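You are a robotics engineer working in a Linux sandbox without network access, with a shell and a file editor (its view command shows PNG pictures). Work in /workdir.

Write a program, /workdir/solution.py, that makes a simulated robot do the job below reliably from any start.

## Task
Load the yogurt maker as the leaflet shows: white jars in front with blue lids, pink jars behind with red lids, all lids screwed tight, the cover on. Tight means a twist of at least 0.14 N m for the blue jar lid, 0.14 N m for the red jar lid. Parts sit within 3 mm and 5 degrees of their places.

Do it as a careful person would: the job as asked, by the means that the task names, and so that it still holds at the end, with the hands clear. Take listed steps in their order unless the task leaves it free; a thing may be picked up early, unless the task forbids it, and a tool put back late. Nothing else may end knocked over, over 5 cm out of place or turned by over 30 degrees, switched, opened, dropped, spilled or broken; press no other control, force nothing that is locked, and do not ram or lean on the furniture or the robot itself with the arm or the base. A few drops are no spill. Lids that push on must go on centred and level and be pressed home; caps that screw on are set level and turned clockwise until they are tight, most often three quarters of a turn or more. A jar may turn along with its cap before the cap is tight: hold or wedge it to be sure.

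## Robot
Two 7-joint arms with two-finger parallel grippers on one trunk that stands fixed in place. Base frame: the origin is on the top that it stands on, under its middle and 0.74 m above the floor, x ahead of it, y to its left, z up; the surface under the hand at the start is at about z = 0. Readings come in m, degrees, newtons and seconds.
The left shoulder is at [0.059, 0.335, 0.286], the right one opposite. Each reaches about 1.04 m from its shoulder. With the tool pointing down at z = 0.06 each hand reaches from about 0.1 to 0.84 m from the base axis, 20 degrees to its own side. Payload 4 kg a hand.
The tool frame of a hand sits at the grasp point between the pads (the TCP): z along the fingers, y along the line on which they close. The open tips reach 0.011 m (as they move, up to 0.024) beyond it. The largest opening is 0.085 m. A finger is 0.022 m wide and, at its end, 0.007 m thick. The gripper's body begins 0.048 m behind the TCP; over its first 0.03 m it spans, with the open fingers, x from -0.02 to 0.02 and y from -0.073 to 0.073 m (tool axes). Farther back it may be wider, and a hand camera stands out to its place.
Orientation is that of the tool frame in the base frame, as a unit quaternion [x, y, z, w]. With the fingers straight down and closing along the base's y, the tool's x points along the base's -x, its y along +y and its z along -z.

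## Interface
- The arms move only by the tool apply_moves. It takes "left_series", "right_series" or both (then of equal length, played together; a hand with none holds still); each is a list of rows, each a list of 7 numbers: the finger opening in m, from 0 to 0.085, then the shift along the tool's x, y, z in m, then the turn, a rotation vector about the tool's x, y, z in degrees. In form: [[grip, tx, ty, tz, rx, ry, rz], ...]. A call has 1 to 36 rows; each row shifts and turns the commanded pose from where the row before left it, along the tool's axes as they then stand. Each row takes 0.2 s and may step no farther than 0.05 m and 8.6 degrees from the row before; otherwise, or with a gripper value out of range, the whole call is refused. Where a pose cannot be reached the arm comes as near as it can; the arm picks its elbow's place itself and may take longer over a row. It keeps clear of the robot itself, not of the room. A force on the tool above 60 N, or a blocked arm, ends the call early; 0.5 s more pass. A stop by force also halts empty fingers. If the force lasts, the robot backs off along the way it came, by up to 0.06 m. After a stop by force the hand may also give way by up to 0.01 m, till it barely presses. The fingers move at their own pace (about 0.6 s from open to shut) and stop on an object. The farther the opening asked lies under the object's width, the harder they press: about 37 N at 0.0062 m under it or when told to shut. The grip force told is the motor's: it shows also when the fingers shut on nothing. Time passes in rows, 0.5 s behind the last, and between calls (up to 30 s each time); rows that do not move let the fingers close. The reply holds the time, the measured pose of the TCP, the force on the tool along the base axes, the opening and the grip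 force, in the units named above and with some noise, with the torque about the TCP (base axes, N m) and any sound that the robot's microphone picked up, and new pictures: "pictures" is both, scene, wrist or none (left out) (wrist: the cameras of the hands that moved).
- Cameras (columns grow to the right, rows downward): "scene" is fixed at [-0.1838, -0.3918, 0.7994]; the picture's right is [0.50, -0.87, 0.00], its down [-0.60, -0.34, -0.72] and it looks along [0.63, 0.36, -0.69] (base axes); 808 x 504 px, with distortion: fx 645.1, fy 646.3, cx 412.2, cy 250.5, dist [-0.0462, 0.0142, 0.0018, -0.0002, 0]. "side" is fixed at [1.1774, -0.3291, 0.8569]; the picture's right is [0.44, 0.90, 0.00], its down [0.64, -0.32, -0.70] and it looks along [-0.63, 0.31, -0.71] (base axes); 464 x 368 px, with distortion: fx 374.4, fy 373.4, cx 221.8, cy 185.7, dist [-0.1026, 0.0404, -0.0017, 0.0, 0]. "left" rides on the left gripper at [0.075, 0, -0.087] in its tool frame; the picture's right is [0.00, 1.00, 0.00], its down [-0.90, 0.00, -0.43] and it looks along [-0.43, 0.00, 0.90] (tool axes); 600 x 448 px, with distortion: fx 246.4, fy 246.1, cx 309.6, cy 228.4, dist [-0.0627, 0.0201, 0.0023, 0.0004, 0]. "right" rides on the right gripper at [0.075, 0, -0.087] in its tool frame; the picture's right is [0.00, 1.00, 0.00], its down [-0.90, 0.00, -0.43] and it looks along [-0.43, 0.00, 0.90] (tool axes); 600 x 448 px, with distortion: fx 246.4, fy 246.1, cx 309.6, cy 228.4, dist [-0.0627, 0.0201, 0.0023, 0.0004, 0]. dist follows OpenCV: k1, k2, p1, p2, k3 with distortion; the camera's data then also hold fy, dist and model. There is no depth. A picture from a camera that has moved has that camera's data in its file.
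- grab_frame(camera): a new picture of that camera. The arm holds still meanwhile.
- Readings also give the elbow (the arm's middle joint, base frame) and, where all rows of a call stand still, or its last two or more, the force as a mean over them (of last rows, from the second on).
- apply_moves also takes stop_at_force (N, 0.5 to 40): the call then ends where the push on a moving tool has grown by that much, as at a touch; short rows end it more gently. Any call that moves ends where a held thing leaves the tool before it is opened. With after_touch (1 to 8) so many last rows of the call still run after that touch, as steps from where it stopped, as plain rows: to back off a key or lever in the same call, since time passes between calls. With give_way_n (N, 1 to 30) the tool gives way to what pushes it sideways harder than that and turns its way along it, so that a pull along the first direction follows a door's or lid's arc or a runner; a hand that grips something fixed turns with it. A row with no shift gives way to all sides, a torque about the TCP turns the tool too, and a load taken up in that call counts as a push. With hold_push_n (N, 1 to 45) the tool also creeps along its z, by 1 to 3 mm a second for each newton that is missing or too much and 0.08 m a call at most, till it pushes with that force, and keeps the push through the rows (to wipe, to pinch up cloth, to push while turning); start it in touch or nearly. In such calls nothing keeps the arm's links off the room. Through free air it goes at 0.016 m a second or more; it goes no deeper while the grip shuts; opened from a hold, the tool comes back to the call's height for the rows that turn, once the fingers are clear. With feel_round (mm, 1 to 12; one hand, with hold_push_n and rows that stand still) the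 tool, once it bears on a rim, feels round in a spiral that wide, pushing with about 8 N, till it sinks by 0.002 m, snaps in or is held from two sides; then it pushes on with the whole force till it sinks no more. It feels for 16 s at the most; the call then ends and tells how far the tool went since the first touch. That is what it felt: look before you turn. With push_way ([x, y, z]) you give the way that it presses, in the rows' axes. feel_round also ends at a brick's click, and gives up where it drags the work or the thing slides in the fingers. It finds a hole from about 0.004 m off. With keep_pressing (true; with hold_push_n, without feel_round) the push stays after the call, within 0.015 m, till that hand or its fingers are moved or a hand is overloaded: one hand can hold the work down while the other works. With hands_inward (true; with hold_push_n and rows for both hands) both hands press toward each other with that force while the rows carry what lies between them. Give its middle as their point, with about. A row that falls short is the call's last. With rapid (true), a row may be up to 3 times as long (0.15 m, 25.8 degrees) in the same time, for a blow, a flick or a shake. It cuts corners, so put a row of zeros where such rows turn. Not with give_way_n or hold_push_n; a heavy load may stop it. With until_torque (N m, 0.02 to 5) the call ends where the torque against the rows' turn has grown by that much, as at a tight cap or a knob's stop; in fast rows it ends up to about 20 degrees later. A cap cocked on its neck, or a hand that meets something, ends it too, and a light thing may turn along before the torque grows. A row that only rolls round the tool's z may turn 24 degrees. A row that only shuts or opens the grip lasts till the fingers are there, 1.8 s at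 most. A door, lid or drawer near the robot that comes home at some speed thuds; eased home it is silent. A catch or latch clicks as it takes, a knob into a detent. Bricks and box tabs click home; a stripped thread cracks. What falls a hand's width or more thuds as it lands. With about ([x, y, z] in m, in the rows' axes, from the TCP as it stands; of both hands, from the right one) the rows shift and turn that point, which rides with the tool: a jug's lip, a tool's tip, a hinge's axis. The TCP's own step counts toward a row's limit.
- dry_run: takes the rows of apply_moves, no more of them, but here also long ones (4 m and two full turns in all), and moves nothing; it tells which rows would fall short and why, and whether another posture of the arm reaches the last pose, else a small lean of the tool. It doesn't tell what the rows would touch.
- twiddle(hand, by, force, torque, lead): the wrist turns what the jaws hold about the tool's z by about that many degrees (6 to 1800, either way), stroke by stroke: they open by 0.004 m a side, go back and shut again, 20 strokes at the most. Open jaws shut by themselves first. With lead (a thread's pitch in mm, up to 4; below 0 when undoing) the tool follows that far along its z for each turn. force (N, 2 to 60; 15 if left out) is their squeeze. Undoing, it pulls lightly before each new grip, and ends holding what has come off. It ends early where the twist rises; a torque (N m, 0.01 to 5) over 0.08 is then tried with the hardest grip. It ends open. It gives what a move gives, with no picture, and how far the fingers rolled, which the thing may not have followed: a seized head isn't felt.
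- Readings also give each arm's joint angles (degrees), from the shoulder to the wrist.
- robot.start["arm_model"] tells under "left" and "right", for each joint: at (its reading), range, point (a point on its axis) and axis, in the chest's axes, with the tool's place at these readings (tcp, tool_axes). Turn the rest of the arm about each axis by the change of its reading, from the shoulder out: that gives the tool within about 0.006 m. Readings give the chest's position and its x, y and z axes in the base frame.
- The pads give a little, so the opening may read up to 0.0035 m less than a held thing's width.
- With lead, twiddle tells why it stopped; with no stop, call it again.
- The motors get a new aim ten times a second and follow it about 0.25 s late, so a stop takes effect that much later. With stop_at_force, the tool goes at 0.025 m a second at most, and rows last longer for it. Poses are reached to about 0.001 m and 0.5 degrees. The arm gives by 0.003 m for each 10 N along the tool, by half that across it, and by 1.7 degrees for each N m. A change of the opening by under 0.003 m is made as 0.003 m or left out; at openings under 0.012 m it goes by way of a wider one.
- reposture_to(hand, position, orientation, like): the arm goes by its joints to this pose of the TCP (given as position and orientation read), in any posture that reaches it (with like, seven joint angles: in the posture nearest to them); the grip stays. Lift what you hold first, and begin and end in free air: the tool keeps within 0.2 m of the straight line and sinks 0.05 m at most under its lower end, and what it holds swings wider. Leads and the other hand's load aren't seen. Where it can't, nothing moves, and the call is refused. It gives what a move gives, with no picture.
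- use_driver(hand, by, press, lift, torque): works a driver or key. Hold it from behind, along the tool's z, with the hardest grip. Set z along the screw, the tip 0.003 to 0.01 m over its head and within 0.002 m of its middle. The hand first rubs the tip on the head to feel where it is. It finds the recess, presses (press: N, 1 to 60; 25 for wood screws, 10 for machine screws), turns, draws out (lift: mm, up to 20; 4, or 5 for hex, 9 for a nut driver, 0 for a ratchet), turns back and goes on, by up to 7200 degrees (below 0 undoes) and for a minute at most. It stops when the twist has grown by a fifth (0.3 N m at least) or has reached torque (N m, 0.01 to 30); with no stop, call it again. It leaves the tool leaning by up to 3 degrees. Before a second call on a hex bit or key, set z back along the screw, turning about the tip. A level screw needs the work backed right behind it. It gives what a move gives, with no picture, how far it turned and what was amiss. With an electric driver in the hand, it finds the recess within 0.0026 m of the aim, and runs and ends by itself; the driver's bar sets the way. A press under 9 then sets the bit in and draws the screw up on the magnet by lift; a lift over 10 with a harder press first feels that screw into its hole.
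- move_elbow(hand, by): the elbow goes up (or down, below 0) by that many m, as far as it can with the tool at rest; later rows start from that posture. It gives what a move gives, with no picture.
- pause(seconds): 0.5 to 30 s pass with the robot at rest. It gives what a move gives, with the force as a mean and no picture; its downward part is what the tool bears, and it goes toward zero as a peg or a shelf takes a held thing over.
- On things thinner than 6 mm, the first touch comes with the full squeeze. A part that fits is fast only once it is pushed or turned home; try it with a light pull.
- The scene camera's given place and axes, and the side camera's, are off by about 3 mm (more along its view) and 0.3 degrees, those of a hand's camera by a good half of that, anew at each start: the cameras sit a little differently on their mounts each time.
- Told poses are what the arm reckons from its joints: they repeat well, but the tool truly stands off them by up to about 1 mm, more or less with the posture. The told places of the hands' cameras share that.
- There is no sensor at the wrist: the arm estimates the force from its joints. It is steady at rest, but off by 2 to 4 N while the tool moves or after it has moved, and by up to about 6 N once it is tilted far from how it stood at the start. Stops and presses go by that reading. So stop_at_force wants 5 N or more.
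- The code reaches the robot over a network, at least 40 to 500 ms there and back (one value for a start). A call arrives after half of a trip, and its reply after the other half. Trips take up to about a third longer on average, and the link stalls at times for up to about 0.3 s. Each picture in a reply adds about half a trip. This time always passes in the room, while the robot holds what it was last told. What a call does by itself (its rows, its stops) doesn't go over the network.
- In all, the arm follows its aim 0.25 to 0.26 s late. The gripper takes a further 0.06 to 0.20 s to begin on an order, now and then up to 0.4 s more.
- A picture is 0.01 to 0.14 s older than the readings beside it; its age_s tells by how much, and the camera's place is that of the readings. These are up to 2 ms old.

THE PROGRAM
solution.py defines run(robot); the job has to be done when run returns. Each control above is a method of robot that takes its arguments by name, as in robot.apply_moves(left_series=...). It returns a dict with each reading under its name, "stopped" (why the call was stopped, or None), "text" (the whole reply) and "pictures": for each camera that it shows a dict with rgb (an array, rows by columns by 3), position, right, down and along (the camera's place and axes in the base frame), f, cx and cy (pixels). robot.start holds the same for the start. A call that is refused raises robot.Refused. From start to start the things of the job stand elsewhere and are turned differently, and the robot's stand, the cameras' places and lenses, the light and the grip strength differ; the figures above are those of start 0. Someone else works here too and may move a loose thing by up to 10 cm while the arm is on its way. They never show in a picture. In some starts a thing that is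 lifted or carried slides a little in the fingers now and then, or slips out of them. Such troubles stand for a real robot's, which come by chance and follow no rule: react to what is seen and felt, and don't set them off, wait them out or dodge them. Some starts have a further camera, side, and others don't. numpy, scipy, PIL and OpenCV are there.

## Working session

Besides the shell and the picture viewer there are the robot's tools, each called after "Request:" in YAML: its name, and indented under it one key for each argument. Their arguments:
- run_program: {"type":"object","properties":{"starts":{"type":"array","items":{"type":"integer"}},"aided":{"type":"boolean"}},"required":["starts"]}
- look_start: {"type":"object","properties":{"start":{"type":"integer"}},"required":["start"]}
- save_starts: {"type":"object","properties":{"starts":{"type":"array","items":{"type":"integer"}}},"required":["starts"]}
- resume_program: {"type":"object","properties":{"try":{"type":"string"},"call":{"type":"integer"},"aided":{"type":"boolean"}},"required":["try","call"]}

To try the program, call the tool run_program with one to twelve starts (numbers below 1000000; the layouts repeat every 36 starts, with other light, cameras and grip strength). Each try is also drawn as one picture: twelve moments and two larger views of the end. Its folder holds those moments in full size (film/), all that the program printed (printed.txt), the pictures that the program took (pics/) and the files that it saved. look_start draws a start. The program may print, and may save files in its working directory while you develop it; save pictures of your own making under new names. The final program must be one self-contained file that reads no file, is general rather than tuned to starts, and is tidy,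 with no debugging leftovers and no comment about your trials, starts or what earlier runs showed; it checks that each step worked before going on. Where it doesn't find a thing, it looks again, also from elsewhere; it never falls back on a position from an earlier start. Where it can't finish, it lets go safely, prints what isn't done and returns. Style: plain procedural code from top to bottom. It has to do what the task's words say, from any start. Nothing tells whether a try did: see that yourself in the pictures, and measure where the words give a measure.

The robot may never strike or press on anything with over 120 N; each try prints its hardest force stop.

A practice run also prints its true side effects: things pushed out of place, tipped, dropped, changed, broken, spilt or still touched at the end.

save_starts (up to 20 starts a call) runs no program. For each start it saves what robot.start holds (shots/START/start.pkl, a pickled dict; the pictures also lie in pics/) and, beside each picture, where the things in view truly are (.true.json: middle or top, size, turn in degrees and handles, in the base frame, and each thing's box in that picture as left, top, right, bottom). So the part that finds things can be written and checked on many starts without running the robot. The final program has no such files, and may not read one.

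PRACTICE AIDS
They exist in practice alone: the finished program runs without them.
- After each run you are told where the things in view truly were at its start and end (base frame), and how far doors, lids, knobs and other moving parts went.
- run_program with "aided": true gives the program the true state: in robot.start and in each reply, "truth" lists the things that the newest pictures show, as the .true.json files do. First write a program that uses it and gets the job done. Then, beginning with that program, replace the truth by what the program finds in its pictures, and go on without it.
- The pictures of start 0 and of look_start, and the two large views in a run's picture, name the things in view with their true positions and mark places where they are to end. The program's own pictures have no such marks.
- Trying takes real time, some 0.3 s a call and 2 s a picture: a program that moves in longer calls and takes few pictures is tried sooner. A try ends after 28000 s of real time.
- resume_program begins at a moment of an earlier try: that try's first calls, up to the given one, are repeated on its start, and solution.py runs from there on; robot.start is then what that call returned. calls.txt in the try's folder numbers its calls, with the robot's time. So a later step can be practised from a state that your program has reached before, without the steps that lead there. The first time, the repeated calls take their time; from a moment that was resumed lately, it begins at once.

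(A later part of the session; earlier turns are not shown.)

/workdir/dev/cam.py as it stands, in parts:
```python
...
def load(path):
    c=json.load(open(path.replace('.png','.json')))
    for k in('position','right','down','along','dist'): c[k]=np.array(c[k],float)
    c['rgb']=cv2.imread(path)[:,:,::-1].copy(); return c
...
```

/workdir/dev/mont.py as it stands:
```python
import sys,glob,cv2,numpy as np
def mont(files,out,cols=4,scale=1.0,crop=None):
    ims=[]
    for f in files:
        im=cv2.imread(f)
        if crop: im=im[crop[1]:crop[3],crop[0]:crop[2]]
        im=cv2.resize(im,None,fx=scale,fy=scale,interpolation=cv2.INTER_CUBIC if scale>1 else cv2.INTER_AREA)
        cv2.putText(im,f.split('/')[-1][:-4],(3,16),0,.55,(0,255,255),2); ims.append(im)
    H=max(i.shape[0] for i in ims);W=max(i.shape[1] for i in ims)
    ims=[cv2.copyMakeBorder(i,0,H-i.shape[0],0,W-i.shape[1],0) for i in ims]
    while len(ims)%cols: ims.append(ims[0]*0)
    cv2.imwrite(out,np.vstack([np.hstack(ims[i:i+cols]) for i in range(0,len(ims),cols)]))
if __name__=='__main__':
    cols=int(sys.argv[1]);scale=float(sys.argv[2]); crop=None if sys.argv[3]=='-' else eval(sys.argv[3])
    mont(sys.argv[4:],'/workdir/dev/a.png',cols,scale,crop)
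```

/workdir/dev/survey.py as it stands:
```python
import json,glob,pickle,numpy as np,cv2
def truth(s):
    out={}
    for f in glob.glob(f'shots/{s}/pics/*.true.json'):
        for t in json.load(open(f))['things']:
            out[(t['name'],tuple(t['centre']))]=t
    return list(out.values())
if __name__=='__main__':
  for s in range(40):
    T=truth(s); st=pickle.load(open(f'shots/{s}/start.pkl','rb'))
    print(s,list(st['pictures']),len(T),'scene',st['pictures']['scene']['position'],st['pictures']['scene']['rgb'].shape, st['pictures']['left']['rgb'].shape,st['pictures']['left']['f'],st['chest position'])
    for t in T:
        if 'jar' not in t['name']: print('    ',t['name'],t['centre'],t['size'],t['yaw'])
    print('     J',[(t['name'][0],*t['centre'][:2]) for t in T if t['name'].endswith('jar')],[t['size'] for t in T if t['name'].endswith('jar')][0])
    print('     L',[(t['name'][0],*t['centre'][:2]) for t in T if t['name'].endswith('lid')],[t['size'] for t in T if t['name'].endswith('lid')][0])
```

```bash
cd /workdir; python3 dev/survey.py | grep -v leaflet | cut -c1-220 | head -185
```

```text
0 ['scene', 'right', 'left', 'side'] 15 scene [-0.1838 -0.3918  0.7994] (504, 808, 3) (448, 600, 3) 246.4 [-0.0002, 0.0, 0.2858]
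     yogurt maker base [0.475, 0.054, 0.027] [0.262, 0.186, 0.054] 0.0
     clear cover [0.829, 0.082, 0.039] [0.245, 0.169, 0.078] -5.0
     J [('w', 0.298, -0.07), ('w', 0.225, 0.07), ('w', 0.133, -0.012), ('p', 0.301, 0.089), ('p', 0.214, -0.067), ('p', 0.092, 0.119)] [0.054, 0.054, 0.066]
     L [('b', 0.4, -0.106), ('b', 0.561, -0.145), ('b', 0.719, -0.085), ('r', 0.475, -0.095), ('r', 0.644, -0.111), ('r', 0.843, -0.111)] [0.055, 0.055, 0.014]
1 ['scene', 'right', 'left', 'side'] 15 scene [-0.2291 -0.2752  0.6531] (504, 808, 3) (448, 600, 3) 246.4 [-0.0, -0.0001, 0.2859]
     yogurt maker base [0.54, 0.082, 0.027] [0.262, 0.186, 0.054] -2.0
     clear cover [0.888, 0.08, 0.039] [0.245, 0.169, 0.078] -3.0
     J [('w', 0.336, -0.062), ('w', 0.305, 0.19), ('w', 0.192, -0.138), ('p', 0.313, 0.104), ('p', 0.256, 0.002), ('p', 0.216, 0.132)] [0.054, 0.054, 0.066]
     L [('b', 0.416, -0.117), ('b', 0.607, -0.088), ('b', 0.786, -0.163), ('r', 0.52, -0.082), ('r', 0.622, -0.184), ('r', 0.89, -0.116)] [0.055, 0.055, 0.014]
2 ['scene', 'right', 'left', 'side'] 15 scene [ 0.563  -1.0513  0.7431] (504, 808, 3) (448, 600, 3) 246.4 [-0.0001, -0.0, 0.2858]
     yogurt maker base [0.495, -0.167, 0.027] [0.262, 0.186, 0.054] -40.0
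     clear cover [0.69, -0.383, 0.039] [0.245, 0.169, 0.078] -42.0
     J [('w', 0.267, -0.099), ('w', 0.251, 0.03), ('w', 0.112, 0.023), ('p', 0.387, 0.031), ('p', 0.145, -0.127), ('p', 0.339, 0.173)] [0.054, 0.054, 0.066]
     L [('b', 0.233, -0.204), ('b', 0.417, -0.312), ('b', 0.447, -0.493), ('r', 0.363, -0.247), ('r', 0.347, -0.364), ('r', 0.595, -0.519)] [0.055, 0.055, 0.014]
3 ['scene', 'right', 'left', 'side'] 15 scene [ 1.247  -0.2928  0.871 ] (504, 808, 3) (448, 600, 3) 246.4 [0.0, -0.0, 0.2857]
     yogurt maker base [0.623, 0.096, 0.027] [0.262, 0.186, 0.054] 0.0
     clear cover [0.925, 0.068, 0.039] [0.245, 0.169, 0.078] 2.0
     J [('w', 0.408, -0.1), ('w', 0.386, 0.165), ('w', 0.223, -0.088), ('p', 0.42, 0.053), ('p', 0.329, 0.018), ('p', 0.296, 0.211)] [0.054, 0.054, 0.066]
     L [('b', 0.5, -0.094), ('b', 0.655, -0.075), ('b', 0.714, -0.162), ('r', 0.575, -0.095), ('r', 0.769, -0.073), ('r', 0.864, -0.201)] [0.055, 0.055, 0.014]
4 ['scene', 'right', 'left', 'side'] 15 scene [ 1.2409 -0.4338  0.6954] (504, 808, 3) (448, 600, 3) 246.4 [-0.0001, -0.0, 0.2857]
     yogurt maker base [0.511, 0.077, 0.027] [0.262, 0.186, 0.054] 1.0
     clear cover [0.814, 0.048, 0.039] [0.245, 0.169, 0.078] -3.0
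     J [('w', 0.293, -0.095), ('w', 0.212, 0.13), ('w', 0.115, -0.115), ('p', 0.315, 0.122), ('p', 0.199, -0.105), ('p', 0.17, 0.04)] [0.054, 0.054, 0.066]
     L [('b', 0.388, -0.104), ('b', 0.557, -0.13), ('b', 0.681, -0.186), ('r', 0.466, -0.09), ('r', 0.706, -0.1), ('r', 0.789, -0.13)] [0.055, 0.055, 0.014]
5 ['scene', 'right', 'left', 'side'] 15 scene [ 1.2272 -0.4521  0.8174] (504, 808, 3) (448, 600, 3) 246.4 [-0.0002, -0.0, 0.2859]
     yogurt maker base [0.622, 0.061, 0.027] [0.262, 0.186, 0.054] -1.0
     clear cover [0.925, 0.077, 0.039] [0.245, 0.169, 0.078] -6.0
     J [('w', 0.422, -0.003), ('w', 0.286, 0.148), ('w', 0.236, -0.068), ('p', 0.371, 0.141), ('p', 0.371, -0.138), ('p', 0.329, -0.006)] [0.054, 0.054, 0.066]
     L [('b', 0.467, -0.152), ('b', 0.672, -0.076), ('b', 0.74, -0.192), ('r', 0.587, -0.132), ('r', 0.796, -0.087), ('r', 0.923, -0.128)] [0.055, 0.055, 0.014]
6 ['scene', 'right', 'left', 'side'] 15 scene [ 1.2115 -0.534   0.6497] (504, 808, 3) (448, 600, 3) 246.4 [0.0, -0.0, 0.286]
     yogurt maker base [0.494, 0.08, 0.027] [0.262, 0.186, 0.054] -1.0
     clear cover [0.815, 0.081, 0.039] [0.245, 0.169, 0.078] -14.0
     J [('w', 0.312, -0.053), ('w', 0.243, 0.159), ('w', 0.124, -0.055), ('p', 0.285, 0.068), ('p', 0.208, -0.047), ('p', 0.096, 0.134)] [0.054, 0.054, 0.066]
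     L [('b', 0.388, -0.1), ('b', 0.556, -0.091), ('b', 0.719, -0.113), ('r', 0.47, -0.107), ('r', 0.587, -0.171), ('r', 0.811, -0.129)] [0.055, 0.055, 0.014]
7 ['scene', 'right', 'left', 'side'] 15 scene [ 1.0993 -0.3615  0.8701] (504, 808, 3) (448, 600, 3) 246.4 [-0.0001, 0.0001, 0.2858]
     yogurt maker base [0.502, 0.073, 0.027] [0.262, 0.186, 0.054] 7.0
     clear cover [0.788, 0.084, 0.039] [0.245, 0.169, 0.078] -4.0
     J [('w', 0.294, -0.096), ('w', 0.26, 0.195), ('w', 0.121, -0.13), ('p', 0.301, 0.002), ('p', 0.183, -0.016), ('p', 0.146, 0.151)] [0.054, 0.054, 0.066]
     L [('b', 0.373, -0.097), ('b', 0.55, -0.11), ('b', 0.737, -0.161), ('r', 0.463, -0.132), ('r', 0.637, -0.114), ('r', 0.822, -0.138)] [0.055, 0.055, 0.014]
8 ['scene', 'right', 'left', 'side'] 15 scene [ 1.2489 -0.5003  0.7039] (504, 808, 3) (448, 600, 3) 246.4 [-0.0, 0.0001, 0.286]
     yogurt maker base [0.59, 0.072, 0.027] [0.262, 0.186, 0.054] -13.0
     clear cover [0.896, 0.065, 0.039] [0.245, 0.169, 0.078] 0.0
     J [('w', 0.402, -0.101), ('w', 0.366, 0.182), ('w', 0.228, -0.097), ('p', 0.391, 0.078), ('p', 0.318, -0.095), ('p', 0.263, 0.176)] [0.054, 0.054, 0.066]
     L [('b', 0.487, -0.131), ('b', 0.66, -0.095), ('b', 0.826, -0.119), ('r', 0.571, -0.14), ('r', 0.734, -0.123), ('r', 0.941, -0.141)] [0.055, 0.055, 0.014]
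9 ['scene', 'right', 'left', 'side'] 15 scene [ 1.3191 -0.3377  0.742 ] (504, 808, 3) (448, 600, 3) 246.4 [-0.0001, 0.0001, 0.2857]
     yogurt maker base [0.598, 0.082, 0.027] [0.262, 0.186, 0.054] -1.0
     clear cover [0.911, 0.062, 0.039] [0.245, 0.169, 0.078] 2.0
     J [('w', 0.393, -0.012), ('w', 0.402, 0.18), ('w', 0.34, -0.104), ('p', 0.414, 0.086), ('p', 0.316, 0.01), ('p', 0.266, 0.181)] [0.054, 0.054, 0.066]
     L [('b', 0.475, -0.092), ('b', 0.66, -0.13), ('b', 0.816, -0.089), ('r', 0.574, -0.159), ('r', 0.741, -0.068), ('r', 0.928, -0.113)] [0.055, 0.055, 0.014]
10 ['scene', 'right', 'left', 'side'] 15 scene [ 0.9509 -0.1892  0.9064] (504, 808, 3) (448, 600, 3) 246.4 [0.0002, 0.0002, 0.2858]
     yogurt maker base [0.386, 0.087, 0.027] [0.262, 0.186, 0.054] -1.0
     clear cover [0.673, 0.054, 0.039] [0.245, 0.169, 0.078] -1.0
     J [('w', 0.191, -0.006), ('w', 0.128, 0.11), ('w', 0.084, -0.115), ('p', 0.206, 0.12), ('p', 0.179, -0.107), ('p', 0.045, 0.144)] [0.054, 0.054, 0.066]
     L [('b', 0.266, -0.104), ('b', 0.458, -0.094), ('b', 0.635, -0.129), ('r', 0.359, -0.127), ('r', 0.452, -0.171), ('r', 0.752, -0.119)] [0.055, 0.055, 0.014]
11 ['scene', 'right', 'left', 'side'] 15 scene [ 1.16   -0.3133  0.9429] (504, 808, 3) (448, 600, 3) 246.4 [0.0, -0.0002, 0.2858]
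     yogurt maker base [0.583, 0.05, 0.027] [0.262, 0.186, 0.054] 1.0
     clear cover [0.901, 0.076, 0.039] [0.245, 0.169, 0.078] 11.0
     J [('w', 0.386, 0.003), ('w', 0.345, 0.18), ('w', 0.224, -0.086), ('p', 0.364, 0.097), ('p', 0.29, -0.005), ('p', 0.188, 0.023)] [0.054, 0.054, 0.066]
     L [('b', 0.487, -0.134), ('b', 0.651, -0.132), ('b', 0.834, -0.078), ('r', 0.574, -0.1), ('r', 0.752, -0.112), ('r', 0.893, -0.191)] [0.055, 0.055, 0.014]
12 ['scene', 'right', 'left', 'side'] 15 scene [ 1.2837 -0.4748  0.757 ] (504, 808, 3) (448, 600, 3) 246.4 [-0.0001, -0.0, 0.2858]
     yogurt maker base [0.584, 0.059, 0.027] [0.262, 0.186, 0.054] -5.0
     clear cover [0.902, 0.082, 0.039] [0.245, 0.169, 0.078] 166.0
     J [('w', 0.396, -0.076), ('w', 0.321, 0.093), ('w', 0.216, -0.102), ('p', 0.398, 0.071), ('p', 0.314, -0.099), ('p', 0.22, -0.013)] [0.054, 0.054, 0.066]
     L [('b', 0.488, -0.118), ('b', 0.67, -0.121), ('b', 0.823, -0.147), ('r', 0.567, -0.102), ('r', 0.745, -0.095), ('r', 0.945, -0.073)] [0.055, 0.055, 0.014]
13 ['scene', 'right', 'left', 'side'] 15 scene [ 1.1066 -0.2677  0.9184] (504, 808, 3) (448, 600, 3) 246.4 [0.0, 0.0, 0.2857]
     yogurt maker base [0.55, 0.085, 0.027] [0.262, 0.186, 0.054] -2.0
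     clear cover [0.836, 0.088, 0.039] [0.245, 0.169, 0.078] -6.0
     J [('w', 0.351, -0.111), ('w', 0.335, 0.166), ('w', 0.182, -0.034), ('p', 0.35, 0.028), ('p', 0.267, -0.026), ('p', 0.163, 0.052)] [0.054, 0.054, 0.066]
     L [('b', 0.442, -0.133), ('b', 0.603, -0.076), ('b', 0.67, -0.205), ('r', 0.526, -0.079), ('r', 0.678, -0.1), ('r', 0.797, -0.198)] [0.055, 0.055, 0.014]
14 ['scene', 'right', 'left', 'side'] 15 scene [-0.4756  0.1422  1.1117] (504, 808, 3) (448, 600, 3) 246.4 [0.0002, -0.0001, 0.286]
     yogurt maker base [0.453, -0.16, 0.027] [0.262, 0.186, 0.054] -41.0
     clear cover [0.696, -0.377, 0.039] [0.245, 0.169, 0.078] -43.0
     J [('w', 0.226, -0.12), ('w', 0.26, 0.03), ('w', 0.102, 0.052), ('p', 0.347, 0.0), ('p', 0.126, -0.136), ('p', 0.177, 0.113)] [0.054, 0.054, 0.066]
     L [('b', 0.245, -0.21), ('b', 0.376, -0.332), ('b', 0.347, -0.442), ('r', 0.323, -0.252), ('r', 0.491, -0.422), ('r', 0.61, -0.533)] [0.055, 0.055, 0.014]
15 ['scene', 'right', 'left', 'side'] 15 scene [ 1.1813 -0.4916  0.8785] (504, 808, 3) (448, 600, 3) 246.4 [-0.0001, 0.0001, 0.2858]
     yogurt maker base [0.537, 0.035, 0.027] [0.262, 0.186, 0.054] 4.0
     clear cover [0.884, 0.038, 0.039] [0.245, 0.169, 0.078] -6.0
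     J [('w', 0.337, -0.102), ('w', 0.24, 0.134), ('w', 0.186, -0.202), ('p', 0.312, 0.029), ('p', 0.26, -0.066), ('p', 0.229, 0.031)] [0.054, 0.054, 0.066]
     L [('b', 0.434, -0.168), ('b', 0.602, -0.183), ('b', 0.778, -0.177), ('r', 0.52, -0.16), ('r', 0.686, -0.129), ('r', 0.88, -0.113)] [0.055, 0.055, 0.014]
16 ['scene', 'right', 'left', 'side'] 15 scene [ 1.3487 -0.3764  0.72  ] (504, 808, 3) (448, 600, 3) 246.4 [-0.0, -0.0, 0.2858]
     yogurt maker base [0.616, 0.07, 0.027] [0.262, 0.186, 0.054] -1.0
     clear cover [0.929, 0.062, 0.039] [0.245, 0.169, 0.078] -8.0
     J [('w', 0.386, -0.071), ('w', 0.322, 0.128), ('w', 0.235, -0.082), ('p', 0.43, 0.166), ('p', 0.326, 0.025), ('p', 0.199, 0.098)] [0.054, 0.054, 0.066]
     L [('b', 0.602, -0.191), ('b', 0.674, -0.096), ('b', 0.732, -0.216), ('r', 0.556, -0.083), ('r', 0.785, -0.115), ('r', 0.907, -0.179)] [0.055, 0.055, 0.014]
17 ['scene', 'right', 'left', 'side'] 15 scene [ 1.000e-04 -9.708e-01  7.804e-01] (504, 808, 3) (448, 600, 3) 246.4 [-0.0001, 0.0001, 0.2859]
     yogurt maker base [0.435, -0.241, 0.027] [0.262, 0.186, 0.054] -88.0
     clear cover [0.438, -0.566, 0.039] [0.245, 0.169, 0.078] -83.0
     J [('w', 0.316, -0.058), ('w', 0.518, 0.037), ('w', 0.239, 0.066), ('p', 0.545, -0.053), ('p', 0.209, -0.038), ('p', 0.382, 0.124)] [0.054, 0.054, 0.066]
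     L [('b', 0.255, -0.147), ('b', 0.226, -0.31), ('b', 0.196, -0.478), ('r', 0.247, -0.225), ('r', 0.285, -0.464), ('r', 0.242, -0.613)] [0.055, 0.055, 0.014]
18 ['scene', 'right', 'left', 'side'] 15 scene [ 1.1785 -0.3652  0.8507] (504, 808, 3) (448, 600, 3) 246.4 [0.0, -0.0001, 0.2858]
     yogurt maker base [0.428, 0.013, 0.027] [0.262, 0.186, 0.054] -1.0
     clear cover [0.804, 0.006, 0.039] [0.245, 0.169, 0.078] -168.0
     J [('w', 0.247, -0.053), ('w', 0.181, 0.11), ('w', 0.167, -0.188), ('p', 0.248, 0.032), ('p', 0.16, -0.003), ('p', 0.052, -0.115)] [0.054, 0.054, 0.066]
     L [('b', 0.43, -0.243), ('b', 0.511, -0.148), ('b', 0.619, -0.238), ('r', 0.35, -0.151), ('r', 0.616, -0.024), ('r', 0.701, -0.156)] [0.055, 0.055, 0.014]
19 ['scene', 'right', 'left', 'side'] 15 scene [ 1.2244 -0.4327  0.8613] (504, 808, 3) (448, 600, 3) 246.4 [0.0001, -0.0, 0.2859]
     yogurt maker base [0.59, 0.078, 0.027] [0.262, 0.186, 0.054] 3.0
     clear cover [0.942, 0.075, 0.039] [0.245, 0.169, 0.078] 2.0
     J [('w', 0.385, -0.074), ('w', 0.288, 0.157), ('w', 0.293, -0.098), ('p', 0.397, 0.092), ('p', 0.312, 0.002), ('p', 0.187, 0.016)] [0.054, 0.054, 0.066]
     L [('b', 0.497, -0.12), ('b', 0.663, -0.11), ('b', 0.823, -0.084), ('r', 0.577, -0.138), ('r', 0.746, -0.112), ('r', 0.913, -0.123)] [0.055, 0.055, 0.014]
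20 ['scene', 'right', 'left', 'side'] 15 scene [ 1.0949 -0.3909  0.8775] (504, 808, 3) (448, 600, 3) 246.4 [0.0002, 0.0, 0.2858]
     yogurt maker base [0.55, 0.095, 0.027] [0.262, 0.186, 0.054] 2.0
     clear cover [0.83, 0.087, 0.039] [0.245, 0.169, 0.078] 5.0
     J [('w', 0.355, -0.016), ('w', 0.262, 0.051), ('w', 0.185, -0.057), ('p', 0.36, 0.188), ('p', 0.353, -0.102), ('p', 0.172, 0.154)] [0.054, 0.054, 0.066]
     L [('b', 0.447, -0.092), ('b', 0.608, -0.109), ('b', 0.768, -0.143), ('r', 0.525, -0.095), ('r', 0.69, -0.136), ('r', 0.867, -0.13)] [0.055, 0.055, 0.014]
21 ['scene', 'right', 'left', 'side'] 15 scene [-0.1138 -0.1997  0.8294] (504, 808, 3) (448, 600, 3) 246.4 [0.0, 0.0001, 0.2858]
     yogurt maker base [0.58, 0.07, 0.027] [0.262, 0.186, 0.054] 2.0
     clear cover [0.902, 0.1, 0.039] [0.245, 0.169, 0.078] 0.0
     J [('w', 0.4, -0.026), ('w', 0.323, 0.063), ('w', 0.201, -0.07), ('p', 0.401, 0.062), ('p', 0.366, -0.127), ('p', 0.23, 0.095)] [0.054, 0.054, 0.066]
     L [('b', 0.467, -0.106), ('b', 0.661, -0.107), ('b', 0.84, -0.079), ('r', 0.564, -0.124), ('r', 0.751, -0.141), ('r', 0.944, -0.142)] [0.055, 0.055, 0.014]
22 ['scene', 'right', 'left', 'side'] 15 scene [ 1.1536 -0.4411  0.8299] (504, 808, 3) (448, 600, 3) 246.4 [-0.0001, 0.0, 0.2858]
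     yogurt maker base [0.495, 0.09, 0.027] [0.262, 0.186, 0.054] -5.0
     clear cover [0.812, 0.096, 0.039] [0.245, 0.169, 0.078] -8.0
     J [('w', 0.291, -0.069), ('w', 0.252, 0.159), ('w', 0.157, -0.162), ('p', 0.292, 0.034), ('p', 0.197, -0.006), ('p', 0.149, 0.208)] [0.054, 0.054, 0.066]
     L [('b', 0.391, -0.099), ('b', 0.57, -0.071), ('b', 0.665, -0.196), ('r', 0.483, -0.112), ('r', 0.719, -0.08), ('r', 0.866, -0.07)] [0.055, 0.055, 0.014]
23 ['scene', 'right', 'left', 'side'] 15 scene [ 0.6938 -0.9144  0.8127] (504, 808, 3) (448, 600, 3) 246.4 [0.0, -0.0001, 0.2856]
     yogurt maker base [0.474, -0.157, 0.027] [0.262, 0.186, 0.054] -39.0
     clear cover [0.704, -0.372, 0.039] [0.245, 0.169, 0.078] -39.0
     J [('w', 0.28, -0.08), ('w', 0.322, 0.088), ('w', 0.102, 0.016), ('p', 0.338, -0.029), ('p', 0.145, -0.078), ('p', 0.265, 0.184)] [0.054, 0.054, 0.066]
     L [('b', 0.245, -0.25), ('b', 0.393, -0.324), ('b', 0.42, -0.502), ('r', 0.339, -0.262), ('r', 0.476, -0.42), ('r', 0.577, -0.469)] [0.055, 0.055, 0.014]
24 ['scene', 'right', 'left', 'side'] 15 scene [ 1.2752 -0.5373  0.7288] (504, 808, 3) (448, 600, 3) 246.4 [0.0, -0.0002, 0.2858]
     yogurt maker base [0.583, 0.031, 0.027] [0.262, 0.186, 0.054] 3.0
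     clear cover [0.896, 0.013, 0.039] [0.245, 0.169, 0.078] -15.0
     J [('w', 0.398, -0.051), ('w', 0.319, 0.09), ('w', 0.194, -0.068), ('p', 0.4, 0.025), ('p', 0.384, -0.136), ('p', 0.183, 0.054)] [0.054, 0.054, 0.066]
     L [('b', 0.478, -0.187), ('b', 0.664, -0.156), ('b', 0.83, -0.16), ('r', 0.583, -0.137), ('r', 0.743, -0.201), ('r', 0.938, -0.167)] [0.055, 0.055, 0.014]
25 ['scene', 'right', 'left', 'side'] 15 scene [ 0.6045 -0.7081  0.9691] (504, 808, 3) (448, 600, 3) 246.4 [-0.0, 0.0, 0.2859]
     yogurt maker base [0.396, -0.091, 0.027] [0.262, 0.186, 0.054] -55.0
     clear cover [0.634, -0.328, 0.039] [0.245, 0.169, 0.078] -48.0
     J [('w', 0.162, -0.032), ('w', 0.255, 0.205), ('w', 0.069, -0.088), ('p', 0.28, 0.072), ('p', 0.131, 0.056), ('p', 0.067, 0.126)] [0.054, 0.054, 0.066]
     L [('b', 0.193, -0.142), ('b', 0.318, -0.255), ('b', 0.457, -0.377), ('r', 0.257, -0.194), ('r', 0.378, -0.336), ('r', 0.405, -0.461)] [0.055, 0.055, 0.014]
26 ['scene', 'right', 'left', 'side'] 15 scene [ 1.0549 -0.43    0.9543] (504, 808, 3) (448, 600, 3) 246.4 [0.0001, -0.0, 0.2858]
     yogurt maker base [0.6, 0.091, 0.027] [0.262, 0.186, 0.054] -1.0
     clear cover [0.941, 0.082, 0.039] [0.245, 0.169, 0.078] -1.0
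     J [('w', 0.41, -0.041), ('w', 0.311, 0.157), ('w', 0.228, -0.031), ('p', 0.369, 0.067), ('p', 0.376, -0.144), ('p', 0.228, 0.092)] [0.054, 0.054, 0.066]
     L [('b', 0.49, -0.108), ('b', 0.662, -0.091), ('b', 0.738, -0.18), ('r', 0.566, -0.059), ('r', 0.788, -0.099), ('r', 0.907, -0.056)] [0.055, 0.055, 0.014]
27 ['scene', 'right', 'left', 'side'] 15 scene [-0.2815 -0.198   0.6499] (504, 808, 3) (448, 600, 3) 246.4 [-0.0001, -0.0001, 0.2857]
     yogurt maker base [0.52, 0.095, 0.027] [0.262, 0.186, 0.054] -2.0
     clear cover [0.843, 0.055, 0.039] [0.245, 0.169, 0.078] -9.0
     J [('w', 0.309, -0.074), ('w', 0.249, 0.157), ('w', 0.149, -0.126), ('p', 0.302, 0.075), ('p', 0.195, -0.036), ('p', 0.171, 0.07)] [0.054, 0.054, 0.066]
     L [('b', 0.397, -0.087), ('b', 0.561, -0.109), ('b', 0.698, -0.173), ('r', 0.48, -0.145), ('r', 0.689, -0.098), ('r', 0.852, -0.112)] [0.055, 0.055, 0.014]
28 ['scene', 'right', 'left', 'side'] 15 scene [ 1.1897 -0.6712  0.6406] (504, 808, 3) (448, 600, 3) 246.4 [0.0, -0.0002, 0.2859]
     yogurt maker base [0.6, 0.091, 0.027] [0.262, 0.186, 0.054] 3.0
     clear cover [0.925, 0.061, 0.039] [0.245, 0.169, 0.078] -5.0
     J [('w', 0.411, -0.017), ('w', 0.38, 0.15), ('w', 0.301, 0.049), ('p', 0.381, 0.066), ('p', 0.335, -0.047), ('p', 0.228, -0.007)] [0.054, 0.054, 0.066]
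     L [('b', 0.426, -0.126), ('b', 0.654, -0.102), ('b', 0.824, -0.102), ('r', 0.561, -0.143), ('r', 0.734, -0.111), ('r', 0.93, -0.12)] [0.055, 0.055, 0.014]
29 ['scene', 'right', 'left', 'side'] 15 scene [-0.1531  0.2577  0.9868] (504, 808, 3) (448, 600, 3) 246.4 [0.0, 0.0001, 0.2858]
     yogurt maker base [0.345, -0.221, 0.027] [0.262, 0.186, 0.054] -91.0
     clear cover [0.382, -0.522, 0.039] [0.245, 0.169, 0.078] -99.0
     J [('w', 0.201, -0.01), ('w', 0.466, 0.074), ('w', 0.139, 0.148), ('p', 0.346, -0.028), ('p', 0.284, 0.081), ('p', 0.455, 0.199)] [0.054, 0.054, 0.066]
     L [('b', 0.186, -0.099), ('b', 0.204, -0.258), ('b', 0.138, -0.43), ('r', 0.203, -0.184), ('r', 0.198, -0.349), ('r', 0.135, -0.528)] [0.055, 0.055, 0.014]
30 ['scene', 'right', 'left', 'side'] 15 scene [-0.0016 -1.0221  0.7447] (504, 808, 3) (448, 600, 3) 246.4 [0.0, -0.0001, 0.2857]
     yogurt maker base [0.399, -0.27, 0.027] [0.262, 0.186, 0.054] -90.0
     clear cover [0.42, -0.567, 0.039] [0.245, 0.169, 0.078] -86.0
     J [('w', 0.281, -0.058), ('w', 0.449, 0.033), ('w', 0.191, 0.048), ('p', 0.443, -0.091), ('p', 0.347, 0.068), ('p', 0.476, 0.13)] [0.054, 0.054, 0.066]
     L [('b', 0.23, -0.141), ('b', 0.244, -0.316), ('b', 0.268, -0.471), ('r', 0.232, -0.221), ('r', 0.255, -0.395), ('r', 0.16, -0.536)] [0.055, 0.055, 0.014]
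31 ['scene', 'right', 'left', 'side'] 15 scene [-0.2998 -0.0926  0.9651] (504, 808, 3) (448, 600, 3) 246.4 [0.0, -0.0001, 0.2857]
     yogurt maker base [0.406, -0.083, 0.027] [0.262, 0.186, 0.054] -46.0
     clear cover [0.655, -0.319, 0.039] [0.245, 0.169, 0.078] -33.0
     J [('w', 0.214, -0.015), ('w', 0.316, 0.127), ('w', 0.034, 0.113), ('p', 0.264, 0.061), ('p', 0.082, -0.054), ('p', 0.119, 0.063)] [0.054, 0.054, 0.066]
     L [('b', 0.194, -0.138), ('b', 0.309, -0.279), ('b', 0.342, -0.387), ('r', 0.244, -0.205), ('r', 0.42, -0.328), ('r', 0.457, -0.422)] [0.055, 0.055, 0.014]
32 ['scene', 'right', 'left', 'side'] 15 scene [-0.2211  0.3342  0.9212] (504, 808, 3) (448, 600, 3) 246.4 [-0.0001, 0.0, 0.2858]
     yogurt maker base [0.365, -0.1, 0.027] [0.262, 0.186, 0.054] -90.0
     clear cover [0.393, -0.441, 0.039] [0.245, 0.169, 0.078] -87.0
     J [('w', 0.272, 0.088), ('w', 0.466, 0.12), ('w', 0.255, 0.293), ('p', 0.377, 0.096), ('p', 0.149, 0.155), ('p', 0.338, 0.317)] [0.054, 0.054, 0.066]
     L [('b', 0.126, -0.096), ('b', 0.214, -0.169), ('b', 0.151, -0.321), ('r', 0.227, -0.09), ('r', 0.247, -0.286), ('r', 0.234, -0.408)] [0.055, 0.055, 0.014]
33 ['scene', 'right', 'left', 'side'] 15 scene [ 1.1432 -0.2876  0.9971] (504, 808, 3) (448, 600, 3) 246.4 [0.0001, 0.0, 0.2859]
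     yogurt maker base [0.596, 0.089, 0.027] [0.262, 0.186, 0.054] -4.0
     clear cover [0.92, 0.094, 0.039] [0.245, 0.169, 0.078] 9.0
     J [('w', 0.397, -0.077), ('w', 0.306, 0.096), ('w', 0.197, -0.051), ('p', 0.393, 0.124), ('p', 0.307, -0.06), ('p', 0.203, 0.14)] [0.054, 0.054, 0.066]
     L [('b', 0.491, -0.108), ('b', 0.668, -0.131), ('b', 0.819, -0.079), ('r', 0.579, -0.082), ('r', 0.745, -0.095), ('r', 0.946, -0.11)] [0.055, 0.055, 0.014]
34 ['scene', 'right', 'left', 'side'] 15 scene [ 0.007  -1.0265  0.7503] (504, 808, 3) (448, 600, 3) 246.4 [-0.0003, -0.0001, 0.2858]
     yogurt maker base [0.43, -0.247, 0.027] [0.262, 0.186, 0.054] -89.0
     clear cover [0.453, -0.584, 0.039] [0.245, 0.169, 0.078] -86.0
     J [('w', 0.313, -0.044), ('w', 0.503, 0.051), ('w', 0.217, 0.066), ('p', 0.462, -0.045), ('p', 0.206, -0.044), ('p', 0.379, 0.109)] [0.054, 0.054, 0.066]
     L [('b', 0.286, -0.148), ('b', 0.259, -0.309), ('b', 0.16, -0.36), ('r', 0.257, -0.221), ('r', 0.275, -0.425), ('r', 0.168, -0.541)] [0.055, 0.055, 0.014]
35 ['scene', 'right', 'left', 'side'] 15 scene [ 1.248  -0.2007  0.9039] (504, 808, 3) (448, 600, 3) 246.4 [-0.0, 0.0, 0.2857]
     yogurt maker base [0.616, 0.098, 0.027] [0.262, 0.186, 0.054] -177.0
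     clear cover [0.928, 0.075, 0.039] [0.245, 0.169, 0.078] 3.0
     J [('w', 0.4, -0.006), ('w', 0.328, 0.178), ('w', 0.368, -0.134), ('p', 0.4, 0.094), ('p', 0.307, 0.018), ('p', 0.221, 0.19)] [0.054, 0.054, 0.066]
     L [('b', 0.48, -0.113), ('b', 0.661, -0.081), ('b', 0.694, -0.205), ('r', 0.579, -0.093), ('r', 0.748, -0.119), ('r', 0.941, -0.086)] [0.055, 0.055, 0.014]
36 ['scene', 'right', 'left', 'side'] 15 scene [-0.2064 -0.3884  0.7745] (504, 808, 3) (448, 600, 3) 246.4 [-0.0, -0.0001, 0.2858]
     yogurt maker base [0.475, 0.054, 0.027] [0.262, 0.186, 0.054] 0.0
     clear cover [0.829, 0.082, 0.039] [0.245, 0.169, 0.078] -5.0
     J [('w', 0.298, -0.07), ('w', 0.225, 0.07), ('w', 0.133, -0.012), ('p', 0.301, 0.089), ('p', 0.214, -0.067), ('p', 0.092, 0.119)] [0.054, 0.054, 0.066]
     L [('b', 0.4, -0.106), ('b', 0.561, -0.145), ('b', 0.719, -0.085), ('r', 0.475, -0.095), ('r', 0.644, -0.111), ('r', 0.843, -0.111)] [0.055, 0.055, 0.014]
```

View /workdir/start0/pics/000_scene.png

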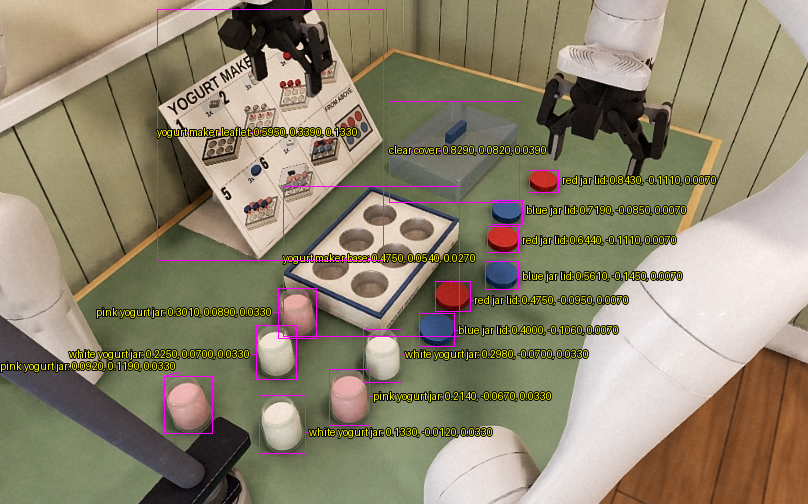

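View /workdir/dev/leaf.png

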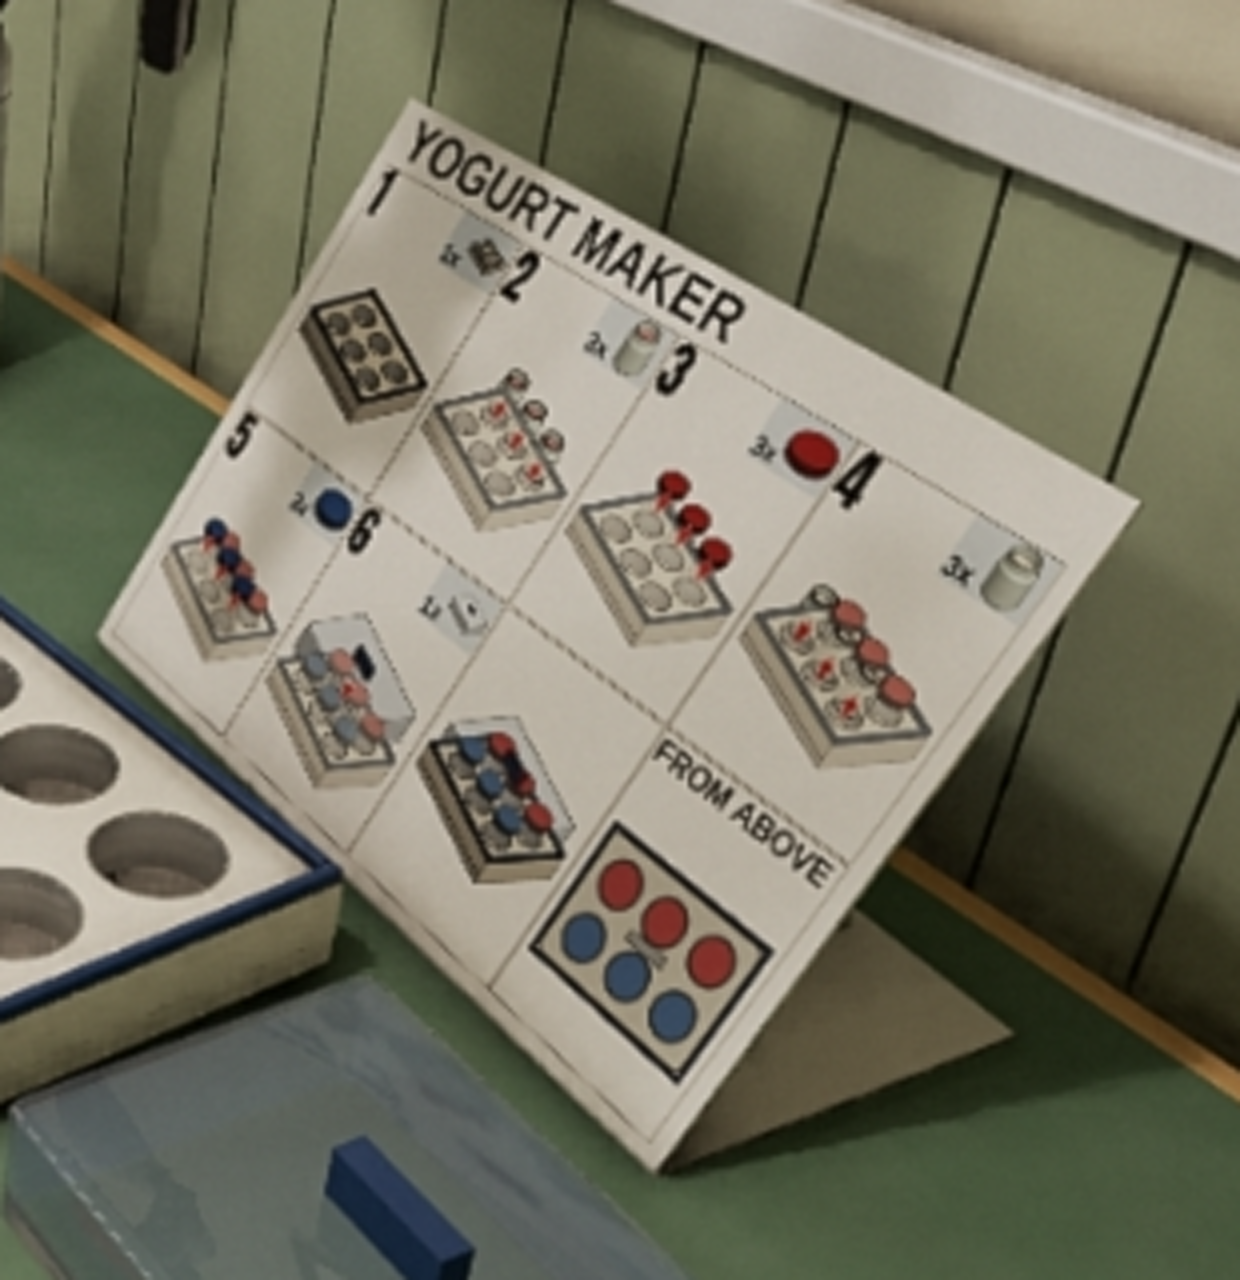

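```bash
cd /workdir; ls runs/*/pics | head -120; python3 dev/mont.py 2 1.3 - shots/0/pics/000_left.png shots/0/pics/000_right.png; python3 - <<'E'
import pickle
st=pickle.load(open('shots/0/start.pkl','rb'))
print(st.keys()); print(st['arm_model']['left']); print({k:v for k,v in st['pictures']['left'].items() if k!='rgb'})
E
cat shots/0/pics/000_left.true.json | head -c 1500
```

```text
runs/002_start1/pics:
000_left.json
000_left.png
000_right.json
000_right.png
000_scene.json
000_scene.png
000_side.json
000_side.png

runs/004_start35/pics:
000_left.json
000_left.png
000_right.json
000_right.png
000_scene.json
000_scene.png
000_side.json
000_side.png

runs/005_start0/pics:
000_left.json
000_left.png
000_right.json
000_right.png
000_scene.json
000_scene.png
000_side.json
000_side.png
006_right.json
006_right.png
008_right.json
008_right.png
010_right.json
010_right.png
012_right.json
012_right.png
016_right.json
016_right.png
018_right.json
018_right.png
021_right.json
021_right.png
025_right.json
025_right.png

runs/006_start0/pics:
000_left.json
000_left.png
000_right.json
000_right.png
000_scene.json
000_scene.png
000_side.json
000_side.png
020_right.json
020_right.png
022_right.json
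022_right.png
024_right.json
024_right.png
027_right.json
027_right.png
029_right.json
029_right.png
032_right.json
032_right.png
034_right.json
034_right.png
037_right.json
037_right.png
040_right.json
040_right.png
045_right.json
045_right.png
047_right.json
047_right.png
049_right.json
049_right.png
052_right.json
052_right.png
054_right.json
054_right.png
057_right.json
057_right.png
059_right.json
059_right.png
061_right.json
061_right.png
064_right.json
064_right.png
066_right.json
066_right.png
068_right.json
068_right.png
071_right.json
071_right.png

runs/007_start0/pics:
073_right.json
073_right.png
075_right.json
075_right.png
078_right.json
078_right.png
080_right.json
080_right.png
082_right.json
082_right.png
085_right.json
085_right.png
087_right.json
087_right.png
089_right.json
089_right.png
092_right.json
092_right.png
094_right.json
094_right.png
096_right.json
dict_keys(['stopped', 'text', 'time', 'left_position', 'left_orientation', 'left_wrist_force', 'left_torque', 'left_grip_width', 'left_grip_force', 'left_joint angles', 'left_elbow', 'right_position', 'right_orientation', 'right_wrist_force', 'right_torque', 'right_grip_width', 'right_grip_force', 'right_joint angles', 'right_elbow', 'chest position', 'chest axes', 'pictures', 'arm_model'])
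{'at': [-15.97, 22.68, -60.68, 81.57, 19.64, 87.07, 136.26], 'range': [[-175.0, 175.0], [-126.0, 126.0], [-175.0, 175.0], [2.0, 145.0], [-175.0, 175.0], [-117.0, 117.0], [-175.0, 175.0]], 'point': [[0.06, 0.33, -0.1283], [0.0585, 0.3352, 0.0], [0.1347, 0.3636, 0.1942], [0.2086, 0.3815, 0.3904], [0.3549, 0.2332, 0.3818], [0.4312, 0.1599, 0.3764], [0.431, 0.1597, 0.2089]], 'axis': [[0.0, 0.0, -1.0], [-0.2752, 0.9614, 0.0], [0.3706, 0.1061, 0.9227], [0.6387, 0.6921, -0.3362], [0.7213, -0.6907, -0.0515], [0.6916, 0.7223, -0.0005], [-0.0006, 0.0, -1.0]], 'slides': [False, False, False, False, False, False, False], 'tcp': [0.4309, 0.1597, 0.0669], 'tool_axes': [[-1.0, 0.0003, 0.0006], [0.0003, 1.0, 0.0], [-0.0006, 0.0, -1.0]]}
{'position': array([0.3562, 0.1591, 0.4406]), 'right': array([-1.6e-03,  1.0e+00, -2.0e-04]), 'down': array([0.9034, 0.0016, 0.4289]), 'along': array([ 4.289e-01,  5.000e-04, -9.034e-01]), 'f': 246.4, 'cx': 309.6, 'cy': 228.4, 'fy': 246.1, 'dist': array([-0.0627,  0.0201,  0.0023,  0.0004,  0.    ]), 'model': 'radial', 'age_s': 0.049}
{"time_s": 0.0, "things": [{"name": "yogurt maker base", "centre": [0.475, 0.054, 0.027], "size": [0.262, 0.186, 0.054], "yaw": 0.0, "tilt": 0, "foot_top_z": [0.0, 0.054], "box": [171, 103, 304, 261]}, {"name": "white yogurt jar", "centre": [0.298, -0.07, 0.033], "size": [0.054, 0.054, 0.066], "yaw": -5.0, "tilt": 0, "foot_top_z": [0.0, 0.066], "box": [119, 46, 181, 95]}, {"name": "white yogurt jar", "centre": [0.225, 0.07, 0.033], "size": [0.054, 0.054, 0.066], "yaw": -4.0, "tilt": 0, "foot_top_z": [0.0, 0.066], "box": [215, -4, 266, 37]}, {"name": "white yogurt jar", "centre": [0.133, -0.012, 0.033], "size": [0.054, 0.054, 0.066], "yaw": -12.0, "tilt": 0, "foot_top_z": [0.0, 0.066]}, {"name": "pink yogurt jar", "centre":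 [0.301, 0.089, 0.033], "size": [0.054, 0.054, 0.066], "yaw": -2.0, "tilt": 0, "foot_top_z": [0.0, 0.066], "box": [237, 47, 282, 94]}, {"name": "pink yogurt jar", "centre": [0.214, -0.067, 0.033], "size": [0.054, 0.054, 0.066], "yaw": -14.0, "tilt": 0, "foot_top_z": [0.0, 0.066], "box": [106, -2, 171, 31]}, {"name": "pink yogurt jar", "centre": [0.092, 0.119, 0.033], "size": [0.054, 0.054, 0.066], "yaw": -3.0, "tilt": 0, "foot_top_z": [0.0, 0.066]}, {"name": "clear cover", "centre": [0.829, 0.082, 0.039], "size": [0.245, 0.169, 0.078], "yaw": -5.0, "tilt": 0, "foot_top_z": [0.0, 0.078], "box": [235, 283, 317, 379]}, {"name": "blue jar lid", "centre": [0.4, -0.106, 0.007], "size": [0.055, 0.055, 0.014], "yaw": 6.0, "tilt": 0, "foot_top_z": [0.0, 0.014], "box"
```

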